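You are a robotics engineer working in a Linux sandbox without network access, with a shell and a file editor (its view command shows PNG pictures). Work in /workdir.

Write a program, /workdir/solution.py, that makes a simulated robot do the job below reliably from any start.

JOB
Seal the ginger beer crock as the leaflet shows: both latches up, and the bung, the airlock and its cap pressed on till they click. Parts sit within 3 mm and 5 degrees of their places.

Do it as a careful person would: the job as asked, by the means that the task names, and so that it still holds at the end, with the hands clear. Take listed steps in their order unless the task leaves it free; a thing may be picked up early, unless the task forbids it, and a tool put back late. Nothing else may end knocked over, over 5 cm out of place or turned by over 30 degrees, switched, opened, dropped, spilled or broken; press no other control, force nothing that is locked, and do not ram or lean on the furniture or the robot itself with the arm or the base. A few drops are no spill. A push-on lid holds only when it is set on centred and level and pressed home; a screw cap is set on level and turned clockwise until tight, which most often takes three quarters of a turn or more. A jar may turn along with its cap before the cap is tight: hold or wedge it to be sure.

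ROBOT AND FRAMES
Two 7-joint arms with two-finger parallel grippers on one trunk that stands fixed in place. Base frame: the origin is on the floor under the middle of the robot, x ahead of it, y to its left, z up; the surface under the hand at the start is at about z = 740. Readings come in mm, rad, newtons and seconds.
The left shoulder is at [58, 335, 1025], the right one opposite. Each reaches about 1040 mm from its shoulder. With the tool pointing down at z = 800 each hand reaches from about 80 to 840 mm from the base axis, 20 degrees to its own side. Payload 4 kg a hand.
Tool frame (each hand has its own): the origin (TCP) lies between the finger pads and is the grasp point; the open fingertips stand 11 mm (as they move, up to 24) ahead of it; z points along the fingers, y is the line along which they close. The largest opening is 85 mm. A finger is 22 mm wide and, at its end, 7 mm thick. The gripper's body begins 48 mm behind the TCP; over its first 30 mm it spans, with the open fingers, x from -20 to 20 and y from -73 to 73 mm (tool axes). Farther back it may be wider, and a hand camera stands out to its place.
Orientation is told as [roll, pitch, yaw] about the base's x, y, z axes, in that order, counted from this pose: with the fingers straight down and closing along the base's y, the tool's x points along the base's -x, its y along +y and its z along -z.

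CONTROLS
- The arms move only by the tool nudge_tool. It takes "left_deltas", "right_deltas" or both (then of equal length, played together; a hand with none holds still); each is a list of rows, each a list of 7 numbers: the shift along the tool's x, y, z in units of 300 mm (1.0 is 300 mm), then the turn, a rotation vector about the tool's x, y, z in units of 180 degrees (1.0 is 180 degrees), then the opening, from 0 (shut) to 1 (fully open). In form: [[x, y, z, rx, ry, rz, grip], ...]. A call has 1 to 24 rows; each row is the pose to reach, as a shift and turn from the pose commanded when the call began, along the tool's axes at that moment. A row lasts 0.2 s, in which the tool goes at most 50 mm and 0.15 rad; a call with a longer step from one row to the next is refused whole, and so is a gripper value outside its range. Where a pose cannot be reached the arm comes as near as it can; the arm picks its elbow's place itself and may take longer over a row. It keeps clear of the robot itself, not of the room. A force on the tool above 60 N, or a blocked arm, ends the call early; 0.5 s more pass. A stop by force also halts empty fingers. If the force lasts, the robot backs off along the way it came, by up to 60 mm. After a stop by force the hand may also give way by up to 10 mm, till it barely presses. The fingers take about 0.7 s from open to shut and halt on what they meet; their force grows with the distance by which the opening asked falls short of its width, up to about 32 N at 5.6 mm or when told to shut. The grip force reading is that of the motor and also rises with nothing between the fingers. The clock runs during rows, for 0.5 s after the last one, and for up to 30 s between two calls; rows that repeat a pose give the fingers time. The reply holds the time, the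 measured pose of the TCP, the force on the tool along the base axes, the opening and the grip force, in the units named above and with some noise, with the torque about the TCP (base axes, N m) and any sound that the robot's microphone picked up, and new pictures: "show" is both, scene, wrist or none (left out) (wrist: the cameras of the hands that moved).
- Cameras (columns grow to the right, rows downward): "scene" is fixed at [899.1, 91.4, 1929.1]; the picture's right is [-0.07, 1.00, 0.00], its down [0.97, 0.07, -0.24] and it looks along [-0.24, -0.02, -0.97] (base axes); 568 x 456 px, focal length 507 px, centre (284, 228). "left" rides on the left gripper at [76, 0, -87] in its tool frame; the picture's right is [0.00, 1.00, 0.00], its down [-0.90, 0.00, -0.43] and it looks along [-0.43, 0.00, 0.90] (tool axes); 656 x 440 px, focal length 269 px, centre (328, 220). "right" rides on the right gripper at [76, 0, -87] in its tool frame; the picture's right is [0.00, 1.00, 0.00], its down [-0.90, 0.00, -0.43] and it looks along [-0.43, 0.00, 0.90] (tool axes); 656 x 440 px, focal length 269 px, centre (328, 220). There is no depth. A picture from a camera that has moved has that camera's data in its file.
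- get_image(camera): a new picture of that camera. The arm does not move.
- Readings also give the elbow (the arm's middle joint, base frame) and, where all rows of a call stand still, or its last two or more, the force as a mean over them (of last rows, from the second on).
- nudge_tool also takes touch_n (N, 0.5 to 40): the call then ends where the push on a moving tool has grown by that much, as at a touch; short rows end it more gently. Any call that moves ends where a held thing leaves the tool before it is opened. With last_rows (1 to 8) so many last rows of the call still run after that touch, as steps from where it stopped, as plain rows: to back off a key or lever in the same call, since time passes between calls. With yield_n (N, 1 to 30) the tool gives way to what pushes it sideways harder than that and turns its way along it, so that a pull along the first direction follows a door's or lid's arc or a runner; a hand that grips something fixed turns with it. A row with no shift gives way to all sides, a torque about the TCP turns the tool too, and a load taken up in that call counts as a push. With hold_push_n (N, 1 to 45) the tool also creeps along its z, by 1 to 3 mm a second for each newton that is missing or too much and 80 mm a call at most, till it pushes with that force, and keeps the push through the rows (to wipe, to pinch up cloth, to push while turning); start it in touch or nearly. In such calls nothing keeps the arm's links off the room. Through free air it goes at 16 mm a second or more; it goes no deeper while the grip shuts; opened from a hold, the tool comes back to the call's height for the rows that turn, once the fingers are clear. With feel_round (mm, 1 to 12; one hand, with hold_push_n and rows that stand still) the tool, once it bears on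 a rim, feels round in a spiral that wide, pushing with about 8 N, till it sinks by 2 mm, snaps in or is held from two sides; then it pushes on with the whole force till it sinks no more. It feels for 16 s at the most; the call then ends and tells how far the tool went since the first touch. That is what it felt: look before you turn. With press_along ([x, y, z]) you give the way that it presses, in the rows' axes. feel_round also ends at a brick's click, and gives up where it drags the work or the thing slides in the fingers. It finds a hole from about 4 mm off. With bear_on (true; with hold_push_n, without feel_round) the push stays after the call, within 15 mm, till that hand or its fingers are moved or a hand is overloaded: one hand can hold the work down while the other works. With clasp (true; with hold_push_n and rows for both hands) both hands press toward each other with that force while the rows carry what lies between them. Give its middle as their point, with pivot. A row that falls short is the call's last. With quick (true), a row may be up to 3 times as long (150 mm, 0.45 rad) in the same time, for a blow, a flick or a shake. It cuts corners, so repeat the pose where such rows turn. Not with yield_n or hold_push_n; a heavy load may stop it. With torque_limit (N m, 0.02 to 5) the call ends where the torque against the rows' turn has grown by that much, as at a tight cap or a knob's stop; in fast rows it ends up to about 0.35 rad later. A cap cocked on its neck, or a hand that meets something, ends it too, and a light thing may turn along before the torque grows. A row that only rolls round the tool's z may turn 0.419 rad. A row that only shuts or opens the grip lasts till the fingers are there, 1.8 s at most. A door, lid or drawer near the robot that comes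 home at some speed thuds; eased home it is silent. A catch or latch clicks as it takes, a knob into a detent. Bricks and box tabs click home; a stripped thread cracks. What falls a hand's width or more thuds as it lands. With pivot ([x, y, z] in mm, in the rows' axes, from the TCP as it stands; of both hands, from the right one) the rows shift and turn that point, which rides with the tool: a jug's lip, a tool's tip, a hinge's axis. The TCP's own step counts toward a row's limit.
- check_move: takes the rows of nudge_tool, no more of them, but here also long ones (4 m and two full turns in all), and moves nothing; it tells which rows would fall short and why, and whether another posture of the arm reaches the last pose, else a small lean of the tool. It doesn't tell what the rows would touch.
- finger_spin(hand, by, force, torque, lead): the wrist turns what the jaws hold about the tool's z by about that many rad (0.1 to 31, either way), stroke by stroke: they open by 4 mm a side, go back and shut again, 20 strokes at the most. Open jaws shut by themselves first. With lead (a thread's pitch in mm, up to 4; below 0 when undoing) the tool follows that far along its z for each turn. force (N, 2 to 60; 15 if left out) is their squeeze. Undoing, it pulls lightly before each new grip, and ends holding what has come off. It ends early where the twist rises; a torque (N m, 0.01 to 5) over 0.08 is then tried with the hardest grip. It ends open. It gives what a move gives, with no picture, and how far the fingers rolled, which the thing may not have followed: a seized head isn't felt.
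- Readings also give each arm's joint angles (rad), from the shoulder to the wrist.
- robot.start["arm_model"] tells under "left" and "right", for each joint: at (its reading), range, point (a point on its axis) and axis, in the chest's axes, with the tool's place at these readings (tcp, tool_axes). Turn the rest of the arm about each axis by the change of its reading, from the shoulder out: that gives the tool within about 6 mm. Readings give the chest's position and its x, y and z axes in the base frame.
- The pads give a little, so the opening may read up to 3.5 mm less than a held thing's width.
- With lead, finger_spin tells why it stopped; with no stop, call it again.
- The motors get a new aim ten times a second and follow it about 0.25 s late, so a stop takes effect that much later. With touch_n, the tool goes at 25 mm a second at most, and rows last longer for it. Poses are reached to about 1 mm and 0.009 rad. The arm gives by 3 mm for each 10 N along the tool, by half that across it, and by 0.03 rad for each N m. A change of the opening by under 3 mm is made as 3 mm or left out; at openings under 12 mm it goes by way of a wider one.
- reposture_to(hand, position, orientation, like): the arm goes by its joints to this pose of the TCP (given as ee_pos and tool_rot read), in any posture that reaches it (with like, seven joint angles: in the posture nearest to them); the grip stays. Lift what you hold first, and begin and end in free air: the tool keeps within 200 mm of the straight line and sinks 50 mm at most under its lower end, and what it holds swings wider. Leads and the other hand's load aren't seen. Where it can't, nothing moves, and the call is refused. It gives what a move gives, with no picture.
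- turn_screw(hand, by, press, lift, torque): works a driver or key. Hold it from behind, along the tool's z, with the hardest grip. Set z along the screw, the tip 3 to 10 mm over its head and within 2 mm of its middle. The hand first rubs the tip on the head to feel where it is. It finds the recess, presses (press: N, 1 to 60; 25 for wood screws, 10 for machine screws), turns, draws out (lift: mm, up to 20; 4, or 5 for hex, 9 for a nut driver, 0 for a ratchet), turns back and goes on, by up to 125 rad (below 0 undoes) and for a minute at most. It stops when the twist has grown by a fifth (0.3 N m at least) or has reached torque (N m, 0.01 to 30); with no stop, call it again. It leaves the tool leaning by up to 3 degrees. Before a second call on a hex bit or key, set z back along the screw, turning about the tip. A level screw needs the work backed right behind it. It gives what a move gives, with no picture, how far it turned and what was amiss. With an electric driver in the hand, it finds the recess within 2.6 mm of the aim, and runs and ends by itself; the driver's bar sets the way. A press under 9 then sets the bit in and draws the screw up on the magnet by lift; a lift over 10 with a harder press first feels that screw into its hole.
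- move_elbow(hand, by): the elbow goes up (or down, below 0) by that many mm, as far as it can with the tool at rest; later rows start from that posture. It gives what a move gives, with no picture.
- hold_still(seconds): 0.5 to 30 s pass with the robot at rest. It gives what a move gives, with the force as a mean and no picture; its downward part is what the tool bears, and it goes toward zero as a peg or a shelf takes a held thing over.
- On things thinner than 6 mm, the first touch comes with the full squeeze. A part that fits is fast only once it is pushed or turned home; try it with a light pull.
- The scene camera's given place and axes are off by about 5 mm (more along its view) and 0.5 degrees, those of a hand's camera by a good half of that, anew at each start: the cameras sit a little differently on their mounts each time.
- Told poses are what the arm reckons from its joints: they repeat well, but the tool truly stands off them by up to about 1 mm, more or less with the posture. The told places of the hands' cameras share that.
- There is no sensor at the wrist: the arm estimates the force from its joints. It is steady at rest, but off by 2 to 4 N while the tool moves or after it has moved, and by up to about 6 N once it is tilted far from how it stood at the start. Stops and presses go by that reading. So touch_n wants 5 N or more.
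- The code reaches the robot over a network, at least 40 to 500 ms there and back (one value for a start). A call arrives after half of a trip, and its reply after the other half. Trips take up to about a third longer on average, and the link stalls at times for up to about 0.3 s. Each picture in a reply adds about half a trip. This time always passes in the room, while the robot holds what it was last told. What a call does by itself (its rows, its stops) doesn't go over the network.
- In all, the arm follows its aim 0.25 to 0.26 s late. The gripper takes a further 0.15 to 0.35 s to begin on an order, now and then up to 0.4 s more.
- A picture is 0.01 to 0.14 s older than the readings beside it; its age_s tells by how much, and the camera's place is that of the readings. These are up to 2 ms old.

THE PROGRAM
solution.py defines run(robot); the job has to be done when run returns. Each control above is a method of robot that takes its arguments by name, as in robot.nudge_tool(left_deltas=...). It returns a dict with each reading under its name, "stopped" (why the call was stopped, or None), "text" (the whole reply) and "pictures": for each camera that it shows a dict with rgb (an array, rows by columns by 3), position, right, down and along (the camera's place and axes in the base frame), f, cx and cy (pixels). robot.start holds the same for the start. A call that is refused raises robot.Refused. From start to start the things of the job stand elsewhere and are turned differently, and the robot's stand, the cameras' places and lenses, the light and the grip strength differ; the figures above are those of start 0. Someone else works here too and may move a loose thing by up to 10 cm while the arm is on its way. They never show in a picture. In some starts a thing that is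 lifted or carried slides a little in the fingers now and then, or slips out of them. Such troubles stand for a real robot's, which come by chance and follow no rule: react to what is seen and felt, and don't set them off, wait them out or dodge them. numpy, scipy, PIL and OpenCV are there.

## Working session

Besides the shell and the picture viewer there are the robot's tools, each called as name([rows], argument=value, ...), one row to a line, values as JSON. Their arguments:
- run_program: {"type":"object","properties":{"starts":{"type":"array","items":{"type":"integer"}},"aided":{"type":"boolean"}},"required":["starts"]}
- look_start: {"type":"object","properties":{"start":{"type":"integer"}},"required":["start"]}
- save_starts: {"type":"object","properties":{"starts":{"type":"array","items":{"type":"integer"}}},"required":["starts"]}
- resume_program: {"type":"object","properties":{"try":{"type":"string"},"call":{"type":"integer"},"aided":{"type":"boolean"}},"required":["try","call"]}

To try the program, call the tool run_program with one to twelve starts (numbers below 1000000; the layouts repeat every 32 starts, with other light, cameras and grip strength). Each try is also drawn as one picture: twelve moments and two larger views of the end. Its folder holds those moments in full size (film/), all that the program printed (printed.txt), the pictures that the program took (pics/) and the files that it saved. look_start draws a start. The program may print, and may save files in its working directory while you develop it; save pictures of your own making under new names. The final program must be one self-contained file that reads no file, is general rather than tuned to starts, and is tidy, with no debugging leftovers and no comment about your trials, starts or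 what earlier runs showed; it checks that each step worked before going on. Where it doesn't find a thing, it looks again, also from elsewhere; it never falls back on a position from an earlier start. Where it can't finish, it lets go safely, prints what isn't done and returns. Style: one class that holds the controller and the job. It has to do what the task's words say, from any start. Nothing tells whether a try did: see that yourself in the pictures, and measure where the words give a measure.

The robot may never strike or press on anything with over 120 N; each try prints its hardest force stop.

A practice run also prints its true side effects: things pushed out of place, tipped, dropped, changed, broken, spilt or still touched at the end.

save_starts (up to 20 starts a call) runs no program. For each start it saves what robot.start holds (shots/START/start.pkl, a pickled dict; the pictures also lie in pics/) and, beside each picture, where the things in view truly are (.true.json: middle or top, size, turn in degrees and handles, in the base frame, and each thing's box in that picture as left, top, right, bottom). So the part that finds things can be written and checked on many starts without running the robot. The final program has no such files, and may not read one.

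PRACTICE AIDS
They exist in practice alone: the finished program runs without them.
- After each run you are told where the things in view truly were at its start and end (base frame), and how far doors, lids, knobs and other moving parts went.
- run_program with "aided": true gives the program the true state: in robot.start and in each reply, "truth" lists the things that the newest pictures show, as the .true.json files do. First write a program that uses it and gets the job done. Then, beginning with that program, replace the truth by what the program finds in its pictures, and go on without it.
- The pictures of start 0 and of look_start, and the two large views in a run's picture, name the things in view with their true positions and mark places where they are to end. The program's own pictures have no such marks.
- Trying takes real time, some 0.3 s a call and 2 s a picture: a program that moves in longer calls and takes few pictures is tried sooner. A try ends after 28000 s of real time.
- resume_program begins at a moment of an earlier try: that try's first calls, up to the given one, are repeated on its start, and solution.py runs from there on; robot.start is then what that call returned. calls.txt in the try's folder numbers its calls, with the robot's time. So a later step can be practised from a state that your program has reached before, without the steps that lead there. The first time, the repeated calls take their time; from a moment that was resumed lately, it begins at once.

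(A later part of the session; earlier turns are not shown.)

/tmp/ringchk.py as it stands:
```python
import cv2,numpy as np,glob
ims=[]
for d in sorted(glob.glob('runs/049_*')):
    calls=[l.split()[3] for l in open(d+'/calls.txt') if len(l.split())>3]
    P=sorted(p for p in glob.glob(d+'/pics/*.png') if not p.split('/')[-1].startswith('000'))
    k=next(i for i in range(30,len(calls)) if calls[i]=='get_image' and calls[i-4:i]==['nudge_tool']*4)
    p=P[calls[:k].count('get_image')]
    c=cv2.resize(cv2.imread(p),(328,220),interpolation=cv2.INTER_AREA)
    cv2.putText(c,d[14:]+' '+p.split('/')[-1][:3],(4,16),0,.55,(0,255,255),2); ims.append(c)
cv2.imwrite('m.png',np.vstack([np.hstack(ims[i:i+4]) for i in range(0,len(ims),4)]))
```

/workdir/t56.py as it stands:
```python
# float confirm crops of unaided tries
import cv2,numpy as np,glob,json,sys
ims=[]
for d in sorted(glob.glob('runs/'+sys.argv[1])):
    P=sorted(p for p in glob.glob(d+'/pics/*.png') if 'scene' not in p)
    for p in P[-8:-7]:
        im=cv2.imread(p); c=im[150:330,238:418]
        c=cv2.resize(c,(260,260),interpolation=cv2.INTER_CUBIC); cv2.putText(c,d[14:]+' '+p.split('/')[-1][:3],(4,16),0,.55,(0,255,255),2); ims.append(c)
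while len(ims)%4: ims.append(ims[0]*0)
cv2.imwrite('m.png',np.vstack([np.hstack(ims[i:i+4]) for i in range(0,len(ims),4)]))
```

View /workdir/m.png

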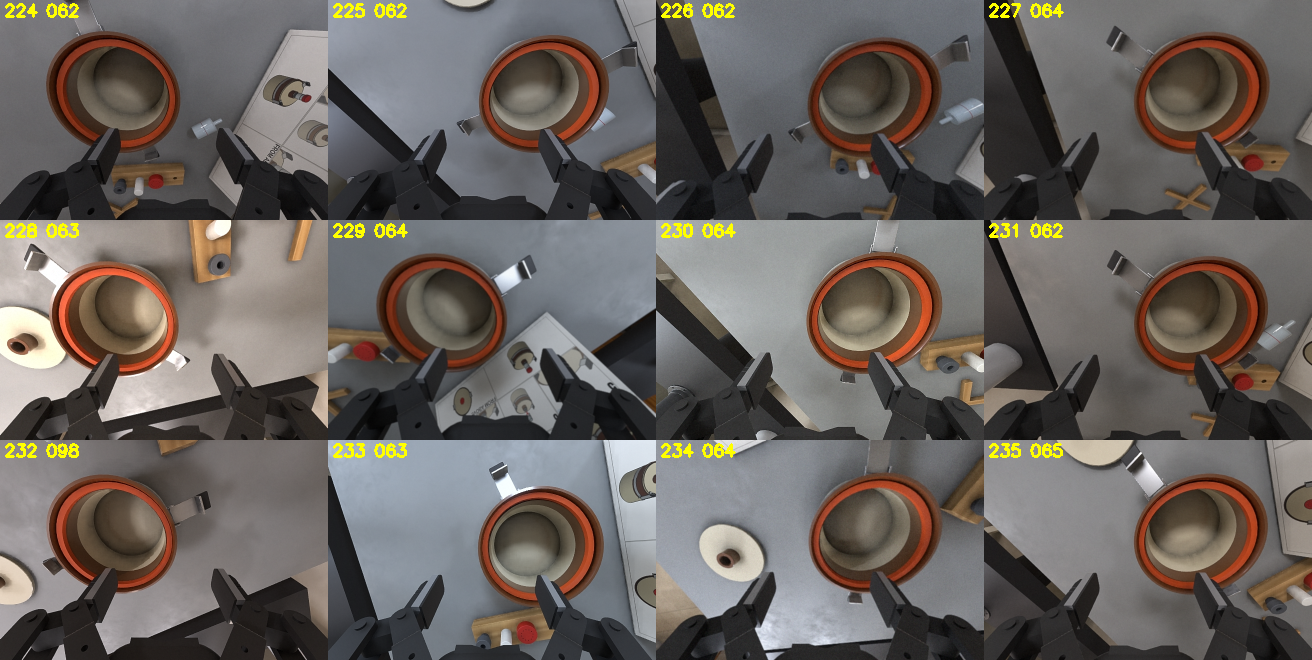

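run_program(starts=[236,237,238,239,240,241,242,243,244,245])

```text
start 236: the program ran to its end; ended at 473 s after 270 calls; force stops 0; side effects: none; picture: runs/050_start236/film.png
truly, at the start (base frame, mm): stoneware crock middle [654.0, -21.0, 799.0], turned -74.0 degrees; sealing ring middle [851.0, -359.0, 756.0], turned -97.0 degrees; crock lid middle [674.0, 320.0, 757.0], turned -8.0 degrees; airlock float middle [625.0, -207.0, 787.0], turned -85.0 degrees; rubber bung middle [575.0, -211.0, 783.0], turned -85.0 degrees; airlock middle [805.0, 111.0, 757.0], turned -103.0 degrees; airlock cap middle [670.0, -203.0, 776.0], turned -85.0 degrees; right crock latch middle [688.0, -141.0, 821.0], turned to 100.0 degrees (shut 0.0, open 100.0); wooden parts block middle [650.0, -205.0, 754.0], turned -85.0 degrees; left crock latch middle [619.0, 99.0, 821.0], turned to 100.0 degrees (shut 0.0, open 100.0)
truly, at the end (base frame, mm): stoneware crock middle [738.0, -33.0, 799.0], turned -76.0 degrees; sealing ring middle [737.0, -33.0, 848.0], turned -67.0 degrees; crock lid middle [738.0, -33.0, 869.0], turned -83.0 degrees; airlock float middle [738.0, -32.0, 925.0], turned -40.0 degrees; rubber bung middle [738.0, -33.0, 886.0], turned -55.0 degrees; airlock middle [738.0, -33.0, 914.0], turned 90.0 degrees; airlock cap middle [738.0, -33.0, 946.0], turned -40.0 degrees
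truly, parts that move: right crock latch turns from 0 (shut) to 100 (open) degrees: 100 at the start, 0 to 100 on the way, -0 at the end; left crock latch turns from 0 (shut) to 100 (open) degrees: 100 at the start, -0 to 100 on the way, -0 at the end
ring: the crock isn't where it was
The crock is sealed.

start 237: the program ran to its end; ended at 414 s after 240 calls; force stops 0; side effects: none; picture: runs/050_start237/film.png
truly, at the start (base frame, mm): stoneware crock middle [570.0, 39.0, 799.0], turned -92.0 degrees; sealing ring middle [767.0, -346.0, 756.0], turned -94.0 degrees; crock lid middle [580.0, 284.0, 757.0], turned -106.0 degrees; airlock float middle [647.0, -146.0, 787.0], turned -75.0 degrees; rubber bung middle [598.0, -159.0, 783.0], turned -75.0 degrees; airlock middle [761.0, -11.0, 757.0], turned 170.0 degrees; airlock cap middle [690.0, -135.0, 776.0], turned -75.0 degrees; left crock latch middle [575.0, 164.0, 821.0], turned to 100.0 degrees (shut 0.0, open 100.0); right crock latch middle [565.0, -85.0, 821.0], turned to 100.0 degrees (shut 0.0, open 100.0); wooden parts block middle [671.0, -140.0, 754.0], turned -75.0 degrees
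truly, at the end (base frame, mm): stoneware crock middle [571.0, 40.0, 799.0], turned -92.0 degrees; sealing ring middle [570.0, 40.0, 848.0], turned -66.0 degrees; crock lid middle [571.0, 39.0, 869.0], turned -150.0 degrees; airlock float middle [572.0, 40.0, 925.0], turned -61.0 degrees; rubber bung middle [571.0, 40.0, 886.0], turned -60.0 degrees; airlock middle [572.0, 40.0, 914.0], turned 15.0 degrees; airlock cap middle [572.0, 40.0, 946.0], turned -60.0 degrees; left crock latch middle [574.0, 128.0, 859.0], turned to -0.0 degrees (shut 0.0, open 100.0); right crock latch middle [568.0, -49.0, 859.0], turned to -0.0 degrees (shut 0.0, open 100.0)
truly, parts that move: left crock latch turns from 0 (shut) to 100 (open) degrees: 100 at the start, -0 to 100 on the way, -0 at the end; right crock latch turns from 0 (shut) to 100 (open) degrees: 100 at the start, -0 to 100 on the way, -0 at the end
airlock: the airlock isn't where it was
The crock is sealed.

start 238: the program ran to its end; ended at 406 s after 205 calls; force stops 0; side effects: none; picture: runs/050_start238/film.png
truly, at the start (base frame, mm): stoneware crock middle [656.0, -120.0, 799.0], turned -102.0 degrees; sealing ring middle [845.0, -485.0, 756.0], turned -83.0 degrees; crock lid middle [612.0, 119.0, 757.0], turned 174.0 degrees; airlock float middle [768.0, -316.0, 787.0], turned -93.0 degrees; rubber bung middle [718.0, -313.0, 783.0], turned -93.0 degrees; airlock middle [572.0, -293.0, 757.0], turned -42.0 degrees; airlock cap middle [813.0, -319.0, 776.0], turned -93.0 degrees; right crock latch middle [629.0, -241.0, 821.0], turned to 100.0 degrees (shut 0.0, open 100.0); left crock latch middle [682.0, 2.0, 821.0], turned to 100.0 degrees (shut 0.0, open 100.0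)
truly, at the end (base frame, mm): stoneware crock middle [656.0, -120.0, 799.0], turned -101.0 degrees; crock lid middle [657.0, -120.0, 869.0], turned 145.0 degrees; airlock float middle [657.0, -119.0, 925.0], turned -81.0 degrees; rubber bung middle [657.0, -120.0, 886.0], turned -78.0 degrees; airlock middle [657.0, -120.0, 914.0], turned 119.0 degrees; airlock cap middle [657.0, -120.0, 946.0], turned -79.0 degrees; right crock latch middle [638.0, -207.0, 859.0], turned to -0.0 degrees (shut 0.0, open 100.0)
truly, parts that move: right crock latch turns from 0 (shut) to 100 (open) degrees: 100 at the start, -0 to 100 on the way, -0 at the end; left crock latch turns from 0 (shut) to 100 (open) degrees: 100 at the start, -0 to 100 on the way, -0 at the end
The crock is sealed.

start 239: the program ran to its end; ended at 416 s after 256 calls; force stops 0; side effects: none; picture: runs/050_start239/film.png
truly, at the start (base frame, mm): stoneware crock middle [511.0, -134.0, 799.0], turned 150.0 degrees; sealing ring middle [613.0, -493.0, 756.0], turned -98.0 degrees; crock lid middle [489.0, 158.0, 757.0], turned -175.0 degrees; airlock float middle [560.0, -325.0, 787.0], turned -81.0 degrees; rubber bung middle [511.0, -333.0, 783.0], turned -81.0 degrees; airlock middle [681.0, -173.0, 757.0], turned -176.0 degrees; airlock cap middle [605.0, -318.0, 776.0], turned -81.0 degrees; wooden parts block middle [585.0, -321.0, 754.0], turned -81.0 degrees; wooden cross rest middle [613.0, -493.0, 746.0], turned -98.0 degrees; right crock latch middle [403.0, -72.0, 821.0], turned to 100.0 degrees (shut 0.0, open 100.0); left crock latch middle [619.0, -197.0, 821.0], turned to 100.0 degrees (shut 0.0, open 100.0); leaflet middle [894.0, -78.0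, 873.0], turned -90.0 degrees
truly, at the end (base frame, mm): stoneware crock middle [513.0, -137.0, 799.0], turned 150.0 degrees; sealing ring middle [512.0, -137.0, 848.0], turned -65.0 degrees; crock lid middle [514.0, -137.0, 869.0], turned 140.0 degrees; airlock float middle [515.0, -136.0, 925.0], turned -48.0 degrees; rubber bung middle [514.0, -136.0, 886.0], turned -56.0 degrees; airlock middle [514.0, -136.0, 914.0], turned 75.0 degrees; airlock cap middle [514.0, -136.0, 946.0], turned -66.0 degrees; right crock latch middle [436.0, -92.0, 859.0], turned to -0.0 degrees (shut 0.0, open 100.0); left crock latch middle [590.0, -182.0, 859.0], turned to -0.0 degrees (shut 0.0, open 100.0); wooden parts block middle [585.0, -321.0, 754.0], turned -81.0 degrees
truly, parts that move: right crock latch turns from 0 (shut) to 100 (open) degrees: 100 at the start, -0 to 100 on the way, -0 at the end; left crock latch turns from 0 (shut) to 100 (open) degrees: 100 at the start, -0 to 100 on the way, -0 at the end
airlock: the airlock hasn't been seen clearly yet
The crock is sealed.

start 240: the program ran to its end; ended at 407 s after 248 calls; force stops 0; side effects: none; picture: runs/050_start240/film.png
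truly, at the start (base frame, mm): stoneware crock middle [675.0, -19.0, 799.0], turned 109.0 degrees; sealing ring middle [838.0, -443.0, 756.0], turned -84.0 degrees; crock lid middle [639.0, 241.0, 757.0], turned 9.0 degrees; airlock float middle [630.0, -280.0, 787.0], turned -94.0 degrees; rubber bung middle [580.0, -277.0, 783.0], turned -94.0 degrees; airlock middle [588.0, -196.0, 757.0], turned -1.0 degrees; airlock cap middle [674.0, -284.0, 776.0], turned -94.0 degrees; right crock latch middle [634.0, 98.0, 821.0], turned to 100.0 degrees (shut 0.0, open 100.0); wooden parts block middle [654.0, -282.0, 754.0], turned -94.0 degrees; left crock latch middle [716.0, -137.0, 821.0], turned to 100.0 degrees (shut 0.0, open 100.0)
truly, at the end (base frame, mm): stoneware crock middle [676.0, -21.0, 799.0], turned 108.0 degrees; sealing ring middle [677.0, -20.0, 848.0], turned -56.0 degrees; crock lid middle [677.0, -21.0, 869.0], turned -5.0 degrees; airlock middle [677.0, -20.0, 914.0], turned -142.0 degrees; airlock cap middle [677.0, -20.0, 946.0], turned -64.0 degrees
truly, parts that move: right crock latch turns from 0 (shut) to 100 (open) degrees: 100 at the start, -0 to 100 on the way, -0 at the end; left crock latch turns from 0 (shut) to 100 (open) degrees: 100 at the start, 0 to 100 on the way, -0 at the end
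lid: stopped in row 4 (left hand): the held thing left the tool; the commanded pose is now the measured one
The crock is sealed.

start 241: the program ran to its end; ended at 404 s after 243 calls; force stops 0; side effects: none; picture: runs/050_start241/film.png
truly, at the start (base frame, mm): stoneware crock middle [629.0, -55.0, 799.0], turned 8.0 degrees; sealing ring middle [576.0, -516.0, 756.0], turned -83.0 degrees; crock lid middle [623.0, 211.0, 757.0], turned 115.0 degrees; airlock float middle [514.0, -271.0, 787.0], turned -109.0 degrees; rubber bung middle [467.0, -254.0, 783.0], turned -109.0 degrees; airlock middle [753.0, -326.0, 757.0], turned -38.0 degrees; airlock cap middle [557.0, -285.0, 776.0], turned -109.0 degrees; wooden parts block middle [538.0, -279.0, 754.0], turned -109.0 degrees; left crock latch middle [505.0, -73.0, 821.0], turned to 100.0 degrees (shut 0.0, open 100.0); wooden cross rest middle [576.0, -516.0, 746.0], turned -83.0 degrees; right crock latch middle [752.0, -37.0, 821.0], turned to 100.0 degrees (shut 0.0, open 100.0)
truly, at the end (base frame, mm): stoneware crock middle [632.0, -54.0, 799.0], turned 8.0 degrees; crock lid middle [631.0, -54.0, 869.0], turned 70.0 degrees; airlock float middle [631.0, -54.0, 925.0], turned -65.0 degrees; rubber bung middle [631.0, -54.0, 886.0], turned -95.0 degrees; airlock middle [631.0, -54.0, 914.0], turned -106.0 degrees; airlock cap middle [631.0, -54.0, 946.0], turned -95.0 degrees; left crock latch middle [544.0, -66.0, 859.0], turned to -0.0 degrees (shut 0.0, open 100.0); wooden parts block middle [538.0, -279.0, 754.0], turned -109.0 degrees
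truly, parts that move: left crock latch turns from 0 (shut) to 100 (open) degrees: 100 at the start, -0 to 100 on the way, -0 at the end; right crock latch turns from 0 (shut) to 100 (open) degrees: 100 at the start, -0 to 100 on the way, -0 at the end
The crock is sealed.

start 242: the program ran to its end; ended at 383 s after 223 calls; force stops 0; side effects: none; picture: runs/050_start242/film.png
truly, at the start (base frame, mm): stoneware crock middle [684.0, -71.0, 799.0], turned -59.0 degrees; sealing ring middle [718.0, -429.0, 756.0], turned -96.0 degrees; crock lid middle [767.0, 208.0, 757.0], turned -128.0 degrees; airlock float middle [739.0, -272.0, 787.0], turned -89.0 degrees; rubber bung middle [689.0, -273.0, 783.0], turned -89.0 degrees; airlock middle [508.0, -270.0, 757.0], turned 111.0 degrees; airlock cap middle [784.0, -270.0, 776.0], turned -89.0 degrees; left crock latch middle [621.0, 36.0, 821.0], turned to 100.0 degrees (shut 0.0, open 100.0); right crock latch middle [748.0, -178.0, 821.0], turned to 100.0 degrees (shut 0.0, open 100.0)
truly, at the end (base frame, mm): stoneware crock middle [686.0, -72.0, 799.0], turned -61.0 degrees; sealing ring middle [686.0, -71.0, 848.0], turned -65.0 degrees; crock lid middle [688.0, -72.0, 869.0], turned -159.0 degrees; airlock middle [688.0, -71.0, 914.0], turned -104.0 degrees; airlock cap middle [688.0, -71.0, 946.0], turned -74.0 degrees
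truly, parts that move: left crock latch turns from 0 (shut) to 100 (open) degrees: 100 at the start, -0 to 100 on the way, -0 at the end; right crock latch turns from 0 (shut) to 100 (open) degrees: 100 at the start, -0 to 100 on the way, -0 at the end
The crock is sealed.

start 243: the program ran to its end; ended at 364 s after 230 calls; force stops 0; side effects: none; picture: runs/050_start243/film.png
truly, at the start (base frame, mm): stoneware crock middle [536.0, -15.0, 799.0], turned 134.0 degrees; sealing ring middle [592.0, -474.0, 756.0], turned -90.0 degrees; crock lid middle [618.0, 286.0, 757.0], turned -51.0 degrees; airlock float middle [582.0, -228.0, 787.0], turned -93.0 degrees; rubber bung middle [532.0, -226.0, 783.0], turned -93.0 degrees; airlock middle [716.0, -119.0, 757.0], turned -68.0 degrees; airlock cap middle [627.0, -230.0, 776.0], turned -93.0 degrees; right crock latch middle [451.0, 76.0, 821.0], turned to 100.0 degrees (shut 0.0, open 100.0); left crock latch middle [622.0, -105.0, 821.0], turned to 100.0 degrees (shut 0.0, open 100.0); wooden parts block middle [607.0, -229.0, 754.0], turned -93.0 degrees; wooden cross rest middle [592.0, -474.0, 746.0], turned -90.0 degrees
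truly, at the end (base frame, mm): stoneware crock middle [539.0, -17.0, 799.0], turned 134.0 degrees; sealing ring middle [539.0, -16.0, 848.0], turned -46.0 degrees; crock lid middle [540.0, -16.0, 869.0], turned -96.0 degrees; airlock middle [540.0, -16.0, 914.0], turned -105.0 degrees; airlock cap middle [540.0, -16.0, 946.0], turned -63.0 degrees; right crock latch middle [478.0, 47.0, 859.0], turned to -0.0 degrees (shut 0.0, open 100.0); left crock latch middle [600.0, -81.0, 859.0], turned to -0.0 degrees (shut 0.0, open 100.0); wooden parts block middle [607.0, -230.0, 754.0], turned -93.0 degrees
truly, parts that move: right crock latch turns from 0 (shut) to 100 (open) degrees: 100 at the start, -0 to 100 on the way, -0 at the end; left crock latch turns from 0 (shut) to 100 (open) degrees: 100 at the start, -0 to 100 on the way, -0 at the end
The crock is sealed.

start 244: the program ran to its end; ended at 456 s after 249 calls; force stops 0; side effects: none; picture: runs/050_start244/film.png
truly, at the start (base frame, mm): stoneware crock middle [641.0, 22.0, 799.0], turned 118.0 degrees; sealing ring middle [616.0, -408.0, 756.0], turned -107.0 degrees; crock lid middle [711.0, 310.0, 757.0], turned -76.0 degrees; airlock float middle [654.0, -227.0, 787.0], turned -85.0 degrees; rubber bung middle [604.0, -231.0, 783.0], turned -85.0 degrees; airlock middle [820.0, -364.0, 757.0], turned -3.0 degrees; airlock cap middle [698.0, -223.0, 776.0], turned -85.0 degrees; right crock latch middle [581.0, 132.0, 821.0], turned to 100.0 degrees (shut 0.0, open 100.0); left crock latch middle [700.0, -88.0, 821.0], turned to 100.0 degrees (shut 0.0, open 100.0); wooden parts block middle [679.0, -225.0, 754.0], turned -85.0 degrees
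truly, at the end (base frame, mm): stoneware crock middle [642.0, 22.0, 799.0], turned 118.0 degrees; crock lid middle [642.0, 22.0, 869.0], turned -108.0 degrees; right crock latch middle [600.0, 101.0, 859.0], turned to -0.0 degrees (shut 0.0, open 100.0)
truly, parts that move: right crock latch turns from 0 (shut) to 100 (open) degrees: 100 at the start, -0 to 100 on the way, -0 at the end; left crock latch turns from 0 (shut) to 100 (open) degrees: 100 at the start, -0 to 100 on the way, -0 at the end
The crock is sealed.

start 245: the program ran to its end; ended at 418 s after 253 calls; force stops 0; side effects: none; picture: runs/050_start245/film.png
truly, at the start (base frame, mm): stoneware crock middle [621.0, 16.0, 799.0], turned -64.0 degrees; sealing ring middle [641.0, -346.0, 756.0], turned -85.0 degrees; crock lid middle [533.0, 305.0, 757.0], turned 66.0 degrees; airlock float middle [696.0, -181.0, 787.0], turned -91.0 degrees; rubber bung middle [646.0, -180.0, 783.0], turned -91.0 degrees; airlock middle [754.0, 219.0, 757.0], turned -35.0 degrees; airlock cap middle [741.0, -182.0, 776.0], turned -91.0 degrees; left crock latch middle [567.0, 128.0, 821.0], turned to 100.0 degrees (shut 0.0, open 100.0); right crock latch middle [676.0, -96.0, 821.0], turned to 100.0 degrees (shut 0.0, open 100.0); wooden parts block middle [721.0, -182.0, 754.0], turned -91.0 degrees; wooden cross rest middle [641.0, -346.0, 746.0], turned -85.0 degrees
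truly, at the end (base frame, mm): stoneware crock middle [623.0, 13.0, 799.0], turned -65.0 degrees; sealing ring middle [623.0, 14.0, 848.0], turned -51.0 degrees; crock lid middle [624.0, 13.0, 869.0], turned 15.0 degrees; airlock float middle [625.0, 14.0, 925.0], turned -75.0 degrees; rubber bung middle [624.0, 13.0, 886.0], turned -91.0 degrees; airlock middle [624.0, 13.0, 914.0], turned 66.0 degrees; airlock cap middle [624.0, 14.0, 946.0], turned -73.0 degrees; left crock latch middle [586.0, 93.0, 859.0], turned to -0.0 degrees (shut 0.0, open 100.0)
truly, parts that move: left crock latch turns from 0 (shut) to 100 (open) degrees: 100 at the start, -0 to 100 on the way, -0 at the end; right crock latch turns from 0 (shut) to 100 (open) degrees: 100 at the start, -0 to 100 on the way, -0 at the end
airlock: the airlock hasn't been seen clearly yet
The crock is sealed.
```

View /workdir/runs/050_start244/film.png

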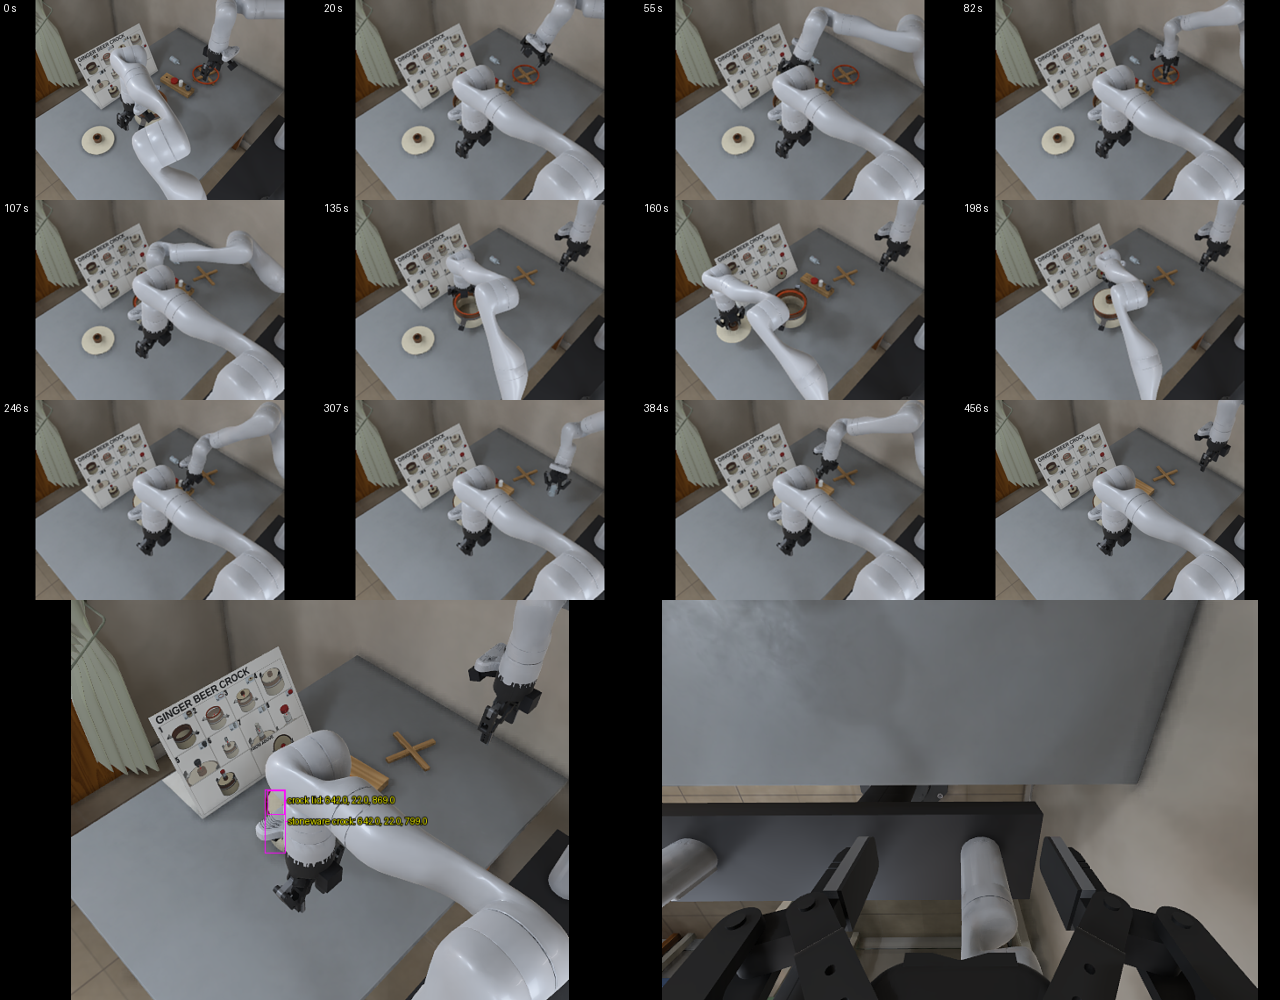

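```bash
cd /workdir && sed -n 1775,1812p solution.py; tail -22 runs/050_start244/calls.txt; python3 t56.py '050_*'
```

```text
    def do(self, step):
        """Do a step, and after any trouble look again and retry it; gives whether it was done."""
        for attempt in range(ATTEMPTS):
            try:
                if attempt or not self.things:
                    self.recover(step, thorough=attempt % 2 == 0)
                if step in LATCHES:
                    self.close_latch(step)
                else:
                    self.fit_part(step)
                return True
            except self.troubles as trouble:
                print(f"{step}: {trouble}")
        return False

    def stand_clear(self):
        """Lay down whatever is held and take both hands away."""
        for hand in sorted(HANDS, key=lambda hand: not self.held[hand]):
            for _ in range(3):
                try:
                    if self.held[hand] and self.gripping(hand, self.held[hand].name):
                        self.set_down(hand)
                    self.held[hand] = None
                    self.park(hand)
                    break
                except self.troubles:
                    self.glide(hand, shift(z=40) @ self.aim[hand], pace=20)

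    def run(self):
        left = list(STEPS)
        while left and self.do(left[0]):
            left.pop(0)
        self.stand_clear()
        print("Not done: " + ", ".join(left) + "." if left else "The crock is sealed.")


def run(robot):
    CrockSealer(robot).run()
226 419.9 s nudge_tool
227 422.3 s nudge_tool
228 424.6 s nudge_tool
229 424.9 s get_image
230 427.0 s nudge_tool
231 428.6 s nudge_tool
232 429.0 s get_image
233 431.7 s reposture_to
234 433.4 s reposture_to
235 433.8 s get_image
236 435.5 s nudge_tool
237 436.7 s nudge_tool
238 437.1 s get_image
239 438.7 s nudge_tool
240 441.4 s nudge_tool
241 443.9 s nudge_tool
242 446.7 s nudge_tool
243 448.4 s nudge_tool
244 450.2 s nudge_tool
245 452.0 s nudge_tool
246 452.3 s get_image
247 456.1 s reposture_to
```

```bash
cd /workdir && cp m.png m1.png && cat > /tmp/lastpic.py <<'E'
import cv2,numpy as np,glob,sys
ims=[]
for d in sorted(glob.glob('runs/'+sys.argv[1])):
    p=sorted(p for p in glob.glob(d+'/pics/*.png') if 'scene' not in p)[-1]
    c=cv2.resize(cv2.imread(p)[60:400,130:530],(300,255),interpolation=cv2.INTER_AREA)
    cv2.putText(c,d[14:]+' '+p.split('/')[-1][:3],(4,16),0,.55,(0,255,255),2); ims.append(c)
while len(ims)%4: ims.append(ims[0]*0)
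cv2.imwrite('m2.png',np.vstack([np.hstack(ims[i:i+4]) for i in range(0,len(ims),4)]))
E
python3 /tmp/lastpic.py '050_*'
```

```text
(no output)
```

View /workdir/m2.png

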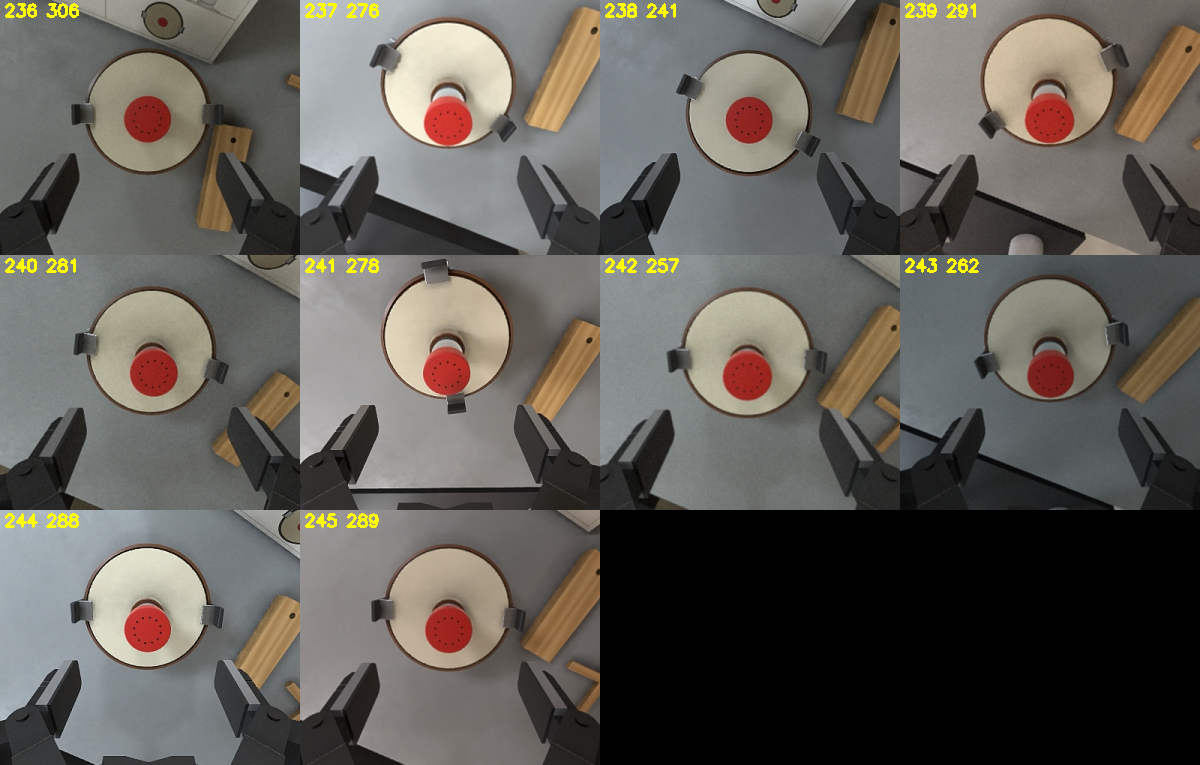

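View /workdir/m1.png

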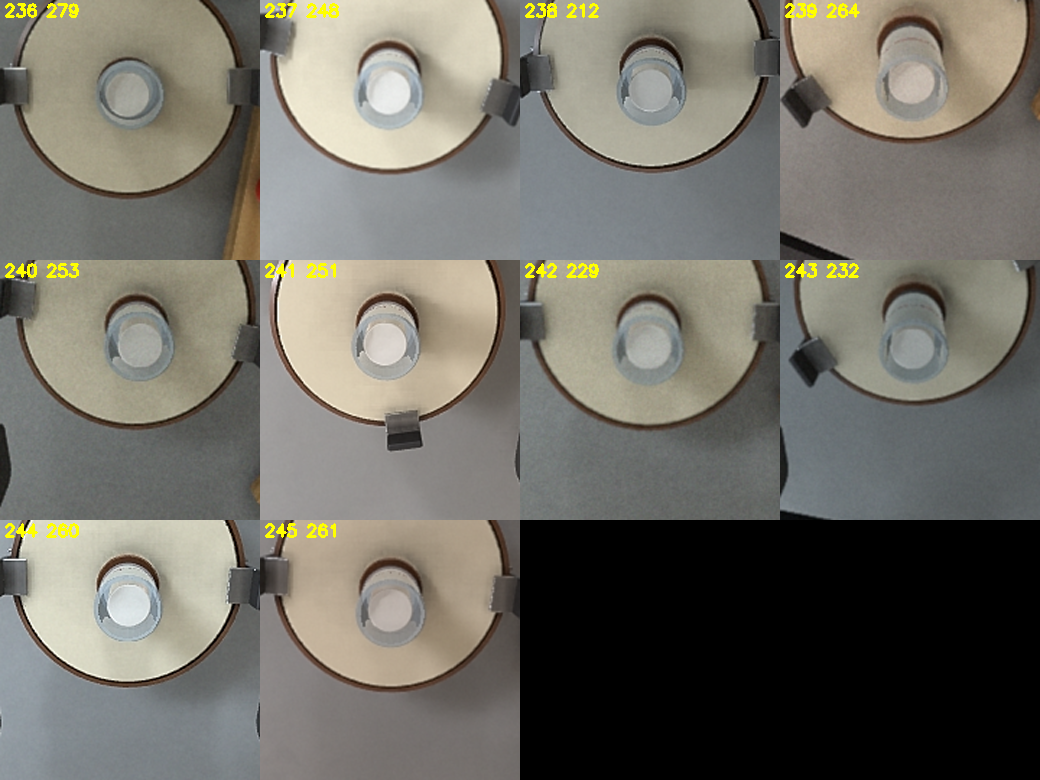

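run_program(starts=[246,247,248,249,250,251,252,253,254,255])

```text
start 246: the program ran to its end; ended at 391 s after 251 calls; force stops 0; side effects: none; picture: runs/051_start246/film.png
truly, at the start (base frame, mm): stoneware crock middle [684.0, -146.0, 799.0], turned 163.0 degrees; sealing ring middle [729.0, -551.0, 756.0], turned -89.0 degrees; crock lid middle [508.0, 87.0, 757.0], turned 172.0 degrees; airlock float middle [610.0, -340.0, 787.0], turned -90.0 degrees; rubber bung middle [560.0, -341.0, 783.0], turned -90.0 degrees; airlock middle [514.0, -411.0, 757.0], turned 129.0 degrees; airlock cap middle [655.0, -340.0, 776.0], turned -90.0 degrees; right crock latch middle [565.0, -110.0, 821.0], turned to 100.0 degrees (shut 0.0, open 100.0); wooden parts block middle [635.0, -340.0, 754.0], turned -90.0 degrees; left crock latch middle [803.0, -183.0, 821.0], turned to 100.0 degrees (shut 0.0, open 100.0)
truly, at the end (base frame, mm): stoneware crock middle [686.0, -146.0, 799.0], turned 162.0 degrees; sealing ring middle [686.0, -147.0, 848.0], turned -29.0 degrees; crock lid middle [687.0, -146.0, 869.0], turned 119.0 degrees; airlock middle [687.0, -146.0, 914.0], turned -119.0 degrees; airlock cap middle [687.0, -146.0, 946.0], turned -75.0 degrees; right crock latch middle [602.0, -119.0, 859.0], turned to -0.0 degrees (shut 0.0, open 100.0)
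truly, parts that move: right crock latch turns from 0 (shut) to 100 (open) degrees: 100 at the start, -0 to 100 on the way, -0 at the end; left crock latch turns from 0 (shut) to 100 (open) degrees: 100 at the start, -0 to 100 on the way, -0 at the end
lid: stopped in row 4 (right hand): the held thing left the tool; the commanded pose is now the measured one
The crock is sealed.

start 247: the program ran to its end; ended at 380 s after 226 calls; force stops 0; side effects: none; picture: runs/051_start247/film.png
truly, at the start (base frame, mm): stoneware crock middle [505.0, -59.0, 799.0], turned 177.0 degrees; sealing ring middle [695.0, -392.0, 756.0], turned -97.0 degrees; crock lid middle [707.0, 368.0, 757.0], turned -128.0 degrees; airlock float middle [635.0, -213.0, 787.0], turned -90.0 degrees; rubber bung middle [585.0, -213.0, 783.0], turned -90.0 degrees; airlock middle [434.0, -293.0, 757.0], turned -132.0 degrees; airlock cap middle [680.0, -213.0, 776.0], turned -90.0 degrees; right crock latch middle [381.0, -53.0, 821.0], turned to 100.0 degrees (shut 0.0, open 100.0); left crock latch middle [630.0, -66.0, 821.0], turned to 100.0 degrees (shut 0.0, open 100.0); wooden parts block middle [660.0, -213.0, 754.0], turned -90.0 degrees
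truly, at the end (base frame, mm): stoneware crock middle [506.0, -60.0, 799.0], turned 177.0 degrees; sealing ring middle [505.0, -59.0, 848.0], turned -86.0 degrees; crock lid middle [506.0, -59.0, 869.0], turned 173.0 degrees; rubber bung middle [506.0, -59.0, 886.0], turned -75.0 degrees; right crock latch middle [417.0, -55.0, 859.0], turned to -0.0 degrees (shut 0.0, open 100.0); left crock latch middle [594.0, -65.0, 859.0], turned to -0.0 degrees (shut 0.0, open 100.0)
truly, parts that move: right crock latch turns from 0 (shut) to 100 (open) degrees: 100 at the start, -0 to 100 on the way, -0 at the end; left crock latch turns from 0 (shut) to 100 (open) degrees: 100 at the start, -0 to 100 on the way, -0 at the end
The crock is sealed.

start 248: the program ran to its end; ended at 407 s after 208 calls; force stops 0; side effects: none; picture: runs/051_start248/film.png
truly, at the start (base frame, mm): stoneware crock middle [613.0, -69.0, 799.0], turned 72.0 degrees; sealing ring middle [790.0, -504.0, 756.0], turned -86.0 degrees; crock lid middle [586.0, 165.0, 757.0], turned -174.0 degrees; airlock float middle [618.0, -265.0, 787.0], turned -108.0 degrees; rubber bung middle [571.0, -249.0, 783.0], turned -108.0 degrees; airlock middle [832.0, -224.0, 757.0], turned -144.0 degrees; airlock cap middle [661.0, -279.0, 776.0], turned -108.0 degrees; left crock latch middle [574.0, -187.0, 821.0], turned to 100.0 degrees (shut 0.0, open 100.0); right crock latch middle [652.0, 50.0, 821.0], turned to 100.0 degrees (shut 0.0, open 100.0); wooden parts block middle [642.0, -273.0, 754.0], turned -108.0 degrees
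truly, at the end (base frame, mm): stoneware crock middle [614.0, -66.0, 799.0], turned 72.0 degrees; sealing ring middle [612.0, -67.0, 848.0], turned -40.0 degrees; crock lid middle [615.0, -67.0, 869.0], turned 171.0 degrees; airlock float middle [616.0, -67.0, 925.0], turned -94.0 degrees; rubber bung middle [615.0, -67.0, 886.0], turned -92.0 degrees; airlock middle [615.0, -67.0, 914.0], turned -135.0 degrees; airlock cap middle [615.0, -67.0, 946.0], turned -93.0 degrees; left crock latch middle [587.0, -151.0, 859.0], turned to -0.0 degrees (shut 0.0, open 100.0)
truly, parts that move: left crock latch turns from 0 (shut) to 100 (open) degrees: 100 at the start, -0 to 100 on the way, -0 at the end; right crock latch turns from 0 (shut) to 100 (open) degrees: 100 at the start, -0 to 100 on the way, -0 at the end
The crock is sealed.

start 249: the program ran to its end; ended at 381 s after 223 calls; force stops 0; side effects: none; picture: runs/051_start249/film.png
truly, at the start (base frame, mm): stoneware crock middle [652.0, -90.0, 799.0], turned 169.0 degrees; sealing ring middle [699.0, -455.0, 756.0], turned -75.0 degrees; crock lid middle [636.0, 245.0, 757.0], turned 66.0 degrees; airlock float middle [671.0, -256.0, 787.0], turned -87.0 degrees; rubber bung middle [621.0, -258.0, 783.0], turned -87.0 degrees; airlock middle [827.0, -83.0, 757.0], turned -103.0 degrees; airlock cap middle [716.0, -254.0, 776.0], turned -87.0 degrees; right crock latch middle [530.0, -67.0, 821.0], turned to 100.0 degrees (shut 0.0, open 100.0)
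truly, at the end (base frame, mm): stoneware crock middle [653.0, -89.0, 799.0], turned 169.0 degrees; sealing ring middle [652.0, -90.0, 848.0], turned -31.0 degrees; crock lid middle [653.0, -89.0, 869.0], turned 19.0 degrees; airlock float middle [653.0, -88.0, 925.0], turned -69.0 degrees; rubber bung middle [653.0, -89.0, 886.0], turned -73.0 degrees; airlock middle [653.0, -89.0, 914.0], turned 121.0 degrees; airlock cap middle [653.0, -89.0, 946.0], turned -72.0 degrees; right crock latch middle [566.0, -72.0, 859.0], turned to -0.0 degrees (shut 0.0, open 100.0)
truly, parts that move: right crock latch turns from 0 (shut) to 100 (open) degrees: 100 at the start, -0 to 100 on the way, -0 at the end; left crock latch turns from 0 (shut) to 100 (open) degrees: 100 at the start, -0 to 100 on the way, -0 at the end
The crock is sealed.

start 250: the program ran to its end; ended at 355 s after 225 calls; force stops 0; side effects: none; picture: runs/051_start250/film.png
truly, at the start (base frame, mm): stoneware crock middle [563.0, -21.0, 799.0], turned 62.0 degrees; sealing ring middle [615.0, -402.0, 756.0], turned -81.0 degrees; crock lid middle [473.0, 306.0, 757.0], turned 8.0 degrees; airlock float middle [695.0, -220.0, 787.0], turned -88.0 degrees; rubber bung middle [645.0, -222.0, 783.0], turned -88.0 degrees; airlock middle [771.0, -324.0, 757.0], turned -99.0 degrees; airlock cap middle [740.0, -219.0, 776.0], turned -88.0 degrees; left crock latch middle [505.0, -131.0, 821.0], turned to 100.0 degrees (shut 0.0, open 100.0); right crock latch middle [621.0, 90.0, 821.0], turned to 100.0 degrees (shut 0.0, open 100.0); wooden cross rest middle [615.0, -402.0, 746.0], turned -81.0 degrees; wooden parts block middle [720.0, -219.0, 754.0], turned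 -88.0 degrees
truly, at the end (base frame, mm): stoneware crock middle [563.0, -21.0, 799.0], turned 62.0 degrees; sealing ring middle [563.0, -20.0, 848.0], turned -40.0 degrees; crock lid middle [562.0, -20.0, 869.0], turned -60.0 degrees; airlock middle [563.0, -20.0, 915.0], turned -119.0 degrees; airlock cap middle [564.0, -20.0, 946.0], turned -58.0 degrees; left crock latch middle [521.0, -99.0, 859.0], turned to -0.0 degrees (shut 0.0, open 100.0); right crock latch middle [604.0, 58.0, 859.0], turned to -0.0 degrees (shut 0.0, open 100.0)
truly, parts that move: left crock latch turns from 0 (shut) to 100 (open) degrees: 100 at the start, -0 to 100 on the way, -0 at the end; right crock latch turns from 0 (shut) to 100 (open) degrees: 100 at the start, -0 to 100 on the way, -0 at the end
The crock is sealed.

start 251: the program ran to its end; ended at 325 s after 220 calls; force stops 0; side effects: none; picture: runs/051_start251/film.png
truly, at the start (base frame, mm): stoneware crock middle [650.0, -111.0, 799.0], turned -24.0 degrees; sealing ring middle [802.0, -524.0, 756.0], turned -119.0 degrees; crock lid middle [738.0, 202.0, 757.0], turned 87.0 degrees; airlock float middle [584.0, -311.0, 787.0], turned -95.0 degrees; rubber bung middle [534.0, -306.0, 783.0], turned -95.0 degrees; airlock middle [546.0, -480.0, 757.0], turned 49.0 degrees; airlock cap middle [628.0, -314.0, 776.0], turned -95.0 degrees; left crock latch middle [536.0, -61.0, 821.0], turned to 100.0 degrees (shut 0.0, open 100.0); wooden parts block middle [608.0, -313.0, 754.0], turned -95.0 degrees; right crock latch middle [764.0, -161.0, 821.0], turned to 100.0 degrees (shut 0.0, open 100.0)
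truly, at the end (base frame, mm): stoneware crock middle [652.0, -112.0, 799.0], turned -24.0 degrees; sealing ring middle [650.0, -111.0, 848.0], turned -90.0 degrees; crock lid middle [653.0, -112.0, 869.0], turned 41.0 degrees; airlock float middle [652.0, -112.0, 925.0], turned -80.0 degrees; rubber bung middle [653.0, -112.0, 886.0], turned -85.0 degrees; airlock middle [653.0, -112.0, 914.0], turned -91.0 degrees; airlock cap middle [653.0, -112.0, 946.0], turned -80.0 degrees; left crock latch middle [571.0, -75.0, 859.0], turned to -0.0 degrees (shut 0.0, open 100.0); wooden parts block middle [609.0, -313.0, 754.0], turned -95.0 degrees
truly, parts that move: left crock latch turns from 0 (shut) to 100 (open) degrees: 100 at the start, -0 to 100 on the way, -0 at the end; right crock latch turns from 0 (shut) to 100 (open) degrees: 100 at the start, -0 to 100 on the way, -0 at the end
The crock is sealed.

start 252: the program ran to its end; ended at 387 s after 223 calls; force stops 0; side effects: none; picture: runs/051_start252/film.png
truly, at the start (base frame, mm): stoneware crock middle [581.0, -111.0, 799.0], turned -69.0 degrees; sealing ring middle [613.0, -482.0, 756.0], turned -105.0 degrees; crock lid middle [632.0, 172.0, 757.0], turned 110.0 degrees; airlock float middle [498.0, -305.0, 787.0], turned -102.0 degrees; rubber bung middle [449.0, -295.0, 783.0], turned -102.0 degrees; airlock middle [776.0, -472.0, 757.0], turned -170.0 degrees; airlock cap middle [542.0, -314.0, 776.0], turned -102.0 degrees; right crock latch middle [626.0, -227.0, 821.0], turned to 100.0 degrees (shut 0.0, open 100.0); left crock latch middle [535.0, 5.0, 821.0], turned to 100.0 degrees (shut 0.0, open 100.0); wooden parts block middle [523.0, -310.0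, 754.0], turned -102.0 degrees; wooden cross rest middle [613.0, -482.0, 746.0], turned -105.0 degrees
truly, at the end (base frame, mm): stoneware crock middle [580.0, -111.0, 799.0], turned -67.0 degrees; sealing ring middle [581.0, -110.0, 848.0], turned -74.0 degrees; crock lid middle [581.0, -112.0, 869.0], turned 66.0 degrees; airlock float middle [580.0, -112.0, 925.0], turned -86.0 degrees; rubber bung middle [581.0, -112.0, 886.0], turned -87.0 degrees; airlock middle [581.0, -111.0, 914.0], turned -134.0 degrees; airlock cap middle [581.0, -111.0, 946.0], turned -86.0 degrees; right crock latch middle [614.0, -193.0, 859.0], turned to -0.0 degrees (shut 0.0, open 100.0); wooden parts block middle [523.0, -310.0, 754.0], turned -102.0 degrees; left crock latch middle [546.0, -29.0, 859.0], turned to -0.0 degrees (shut 0.0, open 100.0)
truly, parts that move: right crock latch turns from 0 (shut) to 100 (open) degrees: 100 at the start, -0 to 100 on the way, -0 at the end; left crock latch turns from 0 (shut) to 100 (open) degrees: 100 at the start, -0 to 100 on the way, -0 at the end
The crock is sealed.

start 253: the program ran to its end; ended at 436 s after 244 calls; force stops 0; side effects: none; picture: runs/051_start253/film.png
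truly, at the start (base frame, mm): stoneware crock middle [609.0, -94.0, 799.0], turned 39.0 degrees; sealing ring middle [710.0, -539.0, 756.0], turned -66.0 degrees; crock lid middle [758.0, 186.0, 757.0], turned 78.0 degrees; airlock float middle [711.0, -341.0, 787.0], turned -81.0 degrees; rubber bung middle [662.0, -349.0, 783.0], turned -81.0 degrees; airlock middle [989.0, -408.0, 757.0], turned -17.0 degrees; airlock cap middle [756.0, -334.0, 776.0], turned -81.0 degrees; left crock latch middle [512.0, -172.0, 821.0], turned to 100.0 degrees (shut 0.0, open 100.0); right crock latch middle [706.0, -15.0, 821.0], turned to 100.0 degrees (shut 0.0, open 100.0); wooden parts block middle [736.0, -337.0, 754.0], turned -81.0 degrees; wooden cross rest middle [710.0, -539.0, 746.0], turned -66.0 degrees
truly, at the end (base frame, mm): stoneware crock middle [609.0, -93.0, 799.0], turned 39.0 degrees; sealing ring middle [609.0, -93.0, 848.0], turned -39.0 degrees; crock lid middle [610.0, -94.0, 869.0], turned 33.0 degrees; airlock middle [610.0, -93.0, 914.0], turned -75.0 degrees; airlock cap middle [610.0, -93.0, 946.0], turned -51.0 degrees; left crock latch middle [540.0, -149.0, 859.0], turned to -0.0 degrees (shut 0.0, open 100.0)
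truly, parts that move: left crock latch turns from 0 (shut) to 100 (open) degrees: 100 at the start, -0 to 100 on the way, -0 at the end; right crock latch turns from 0 (shut) to 100 (open) degrees: 100 at the start, -0 to 100 on the way, -0 at the end
The crock is sealed.

start 254: the program ran to its end; ended at 484 s after 285 calls; force stops 0; side effects: none; picture: runs/051_start254/film.png
truly, at the start (base frame, mm): stoneware crock middle [617.0, 21.0, 799.0], turned 123.0 degrees; sealing ring middle [695.0, -344.0, 756.0], turned -88.0 degrees; crock lid middle [732.0, 312.0, 757.0], turned 25.0 degrees; airlock float middle [768.0, -166.0, 787.0], turned -92.0 degrees; rubber bung middle [718.0, -164.0, 783.0], turned -92.0 degrees; airlock middle [815.0, 63.0, 757.0], turned 76.0 degrees; airlock cap middle [813.0, -168.0, 776.0], turned -92.0 degrees; right crock latch middle [548.0, 126.0, 821.0], turned to 100.0 degrees (shut 0.0, open 100.0); left crock latch middle [686.0, -83.0, 821.0], turned to 100.0 degrees (shut 0.0, open 100.0)
truly, at the end (base frame, mm): stoneware crock middle [618.0, 21.0, 799.0], turned 123.0 degrees; sealing ring middle [617.0, 22.0, 848.0], turned -58.0 degrees; crock lid middle [620.0, 22.0, 869.0], turned -6.0 degrees; airlock float middle [620.0, 22.0, 925.0], turned -62.0 degrees; rubber bung middle [620.0, 22.0, 886.0], turned -78.0 degrees; airlock middle [620.0, 22.0, 914.0], turned -180.0 degrees; airlock cap middle [620.0, 22.0, 946.0], turned -62.0 degrees; right crock latch middle [570.0, 96.0, 859.0], turned to -0.0 degrees (shut 0.0, open 100.0)
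truly, parts that move: right crock latch turns from 0 (shut) to 100 (open) degrees: 100 at the start, -0 to 100 on the way, -0 at the end; left crock latch turns from 0 (shut) to 100 (open) degrees: 100 at the start, -0 to 100 on the way, -0 at the end
lid: stopped in row 4 (left hand): the held thing left the tool; the commanded pose is now the measured one
lid: the lid has slipped out
The crock is sealed.

start 255: the program ran to its end; ended at 453 s after 251 calls; force stops 0; side effects: none; picture: runs/051_start255/film.png
truly, at the start (base frame, mm): stoneware crock middle [567.0, -65.0, 799.0], turned -121.0 degrees; sealing ring middle [613.0, -446.0, 756.0], turned -84.0 degrees; crock lid middle [688.0, 247.0, 757.0], turned 58.0 degrees; airlock float middle [657.0, -286.0, 787.0], turned -88.0 degrees; rubber bung middle [607.0, -287.0, 783.0], turned -88.0 degrees; airlock middle [784.0, -7.0, 757.0], turned 5.0 degrees; airlock cap middle [702.0, -284.0, 776.0], turned -88.0 degrees; right crock latch middle [503.0, -172.0, 821.0], turned to 100.0 degrees (shut 0.0, open 100.0); wooden cross rest middle [613.0, -446.0, 746.0], turned -84.0 degrees; left crock latch middle [631.0, 42.0, 821.0], turned to 100.0 degrees (shut 0.0, open 100.0); wooden parts block middle [682.0, -285.0, 754.0], turned -88.0 degrees
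truly, at the end (base frame, mm): stoneware crock middle [569.0, -63.0, 799.0], turned -121.0 degrees; sealing ring middle [569.0, -63.0, 848.0], turned -36.0 degrees; crock lid middle [570.0, -63.0, 869.0], turned 14.0 degrees; airlock middle [570.0, -63.0, 914.0], turned -105.0 degrees; airlock cap middle [570.0, -62.0, 946.0], turned -58.0 degrees; right crock latch middle [524.0, -140.0, 859.0], turned to -0.0 degrees (shut 0.0, open 100.0)
truly, parts that move: right crock latch turns from 0 (shut) to 100 (open) degrees: 100 at the start, -0 to 100 on the way, -0 at the end; left crock latch turns from 0 (shut) to 100 (open) degrees: 100 at the start, -0 to 100 on the way, -0 at the end
The crock is sealed.
```

```bash
cd /workdir && python3 t56.py '051_*' && cp m.png m1.png && python3 /tmp/lastpic.py '051_*' && sed -i "s#runs/049_\*#runs/05[01]_*#; s#(328,220)#(262,176)#; s#ims\[i:i+4\]#ims[i:i+5]#; s#len(ims),4#len(ims),5#" /tmp/ringchk.py && python3 /tmp/ringchk.py; cmp solution.py runs/051_start255/solution.py && echo same
```

```text
same
```

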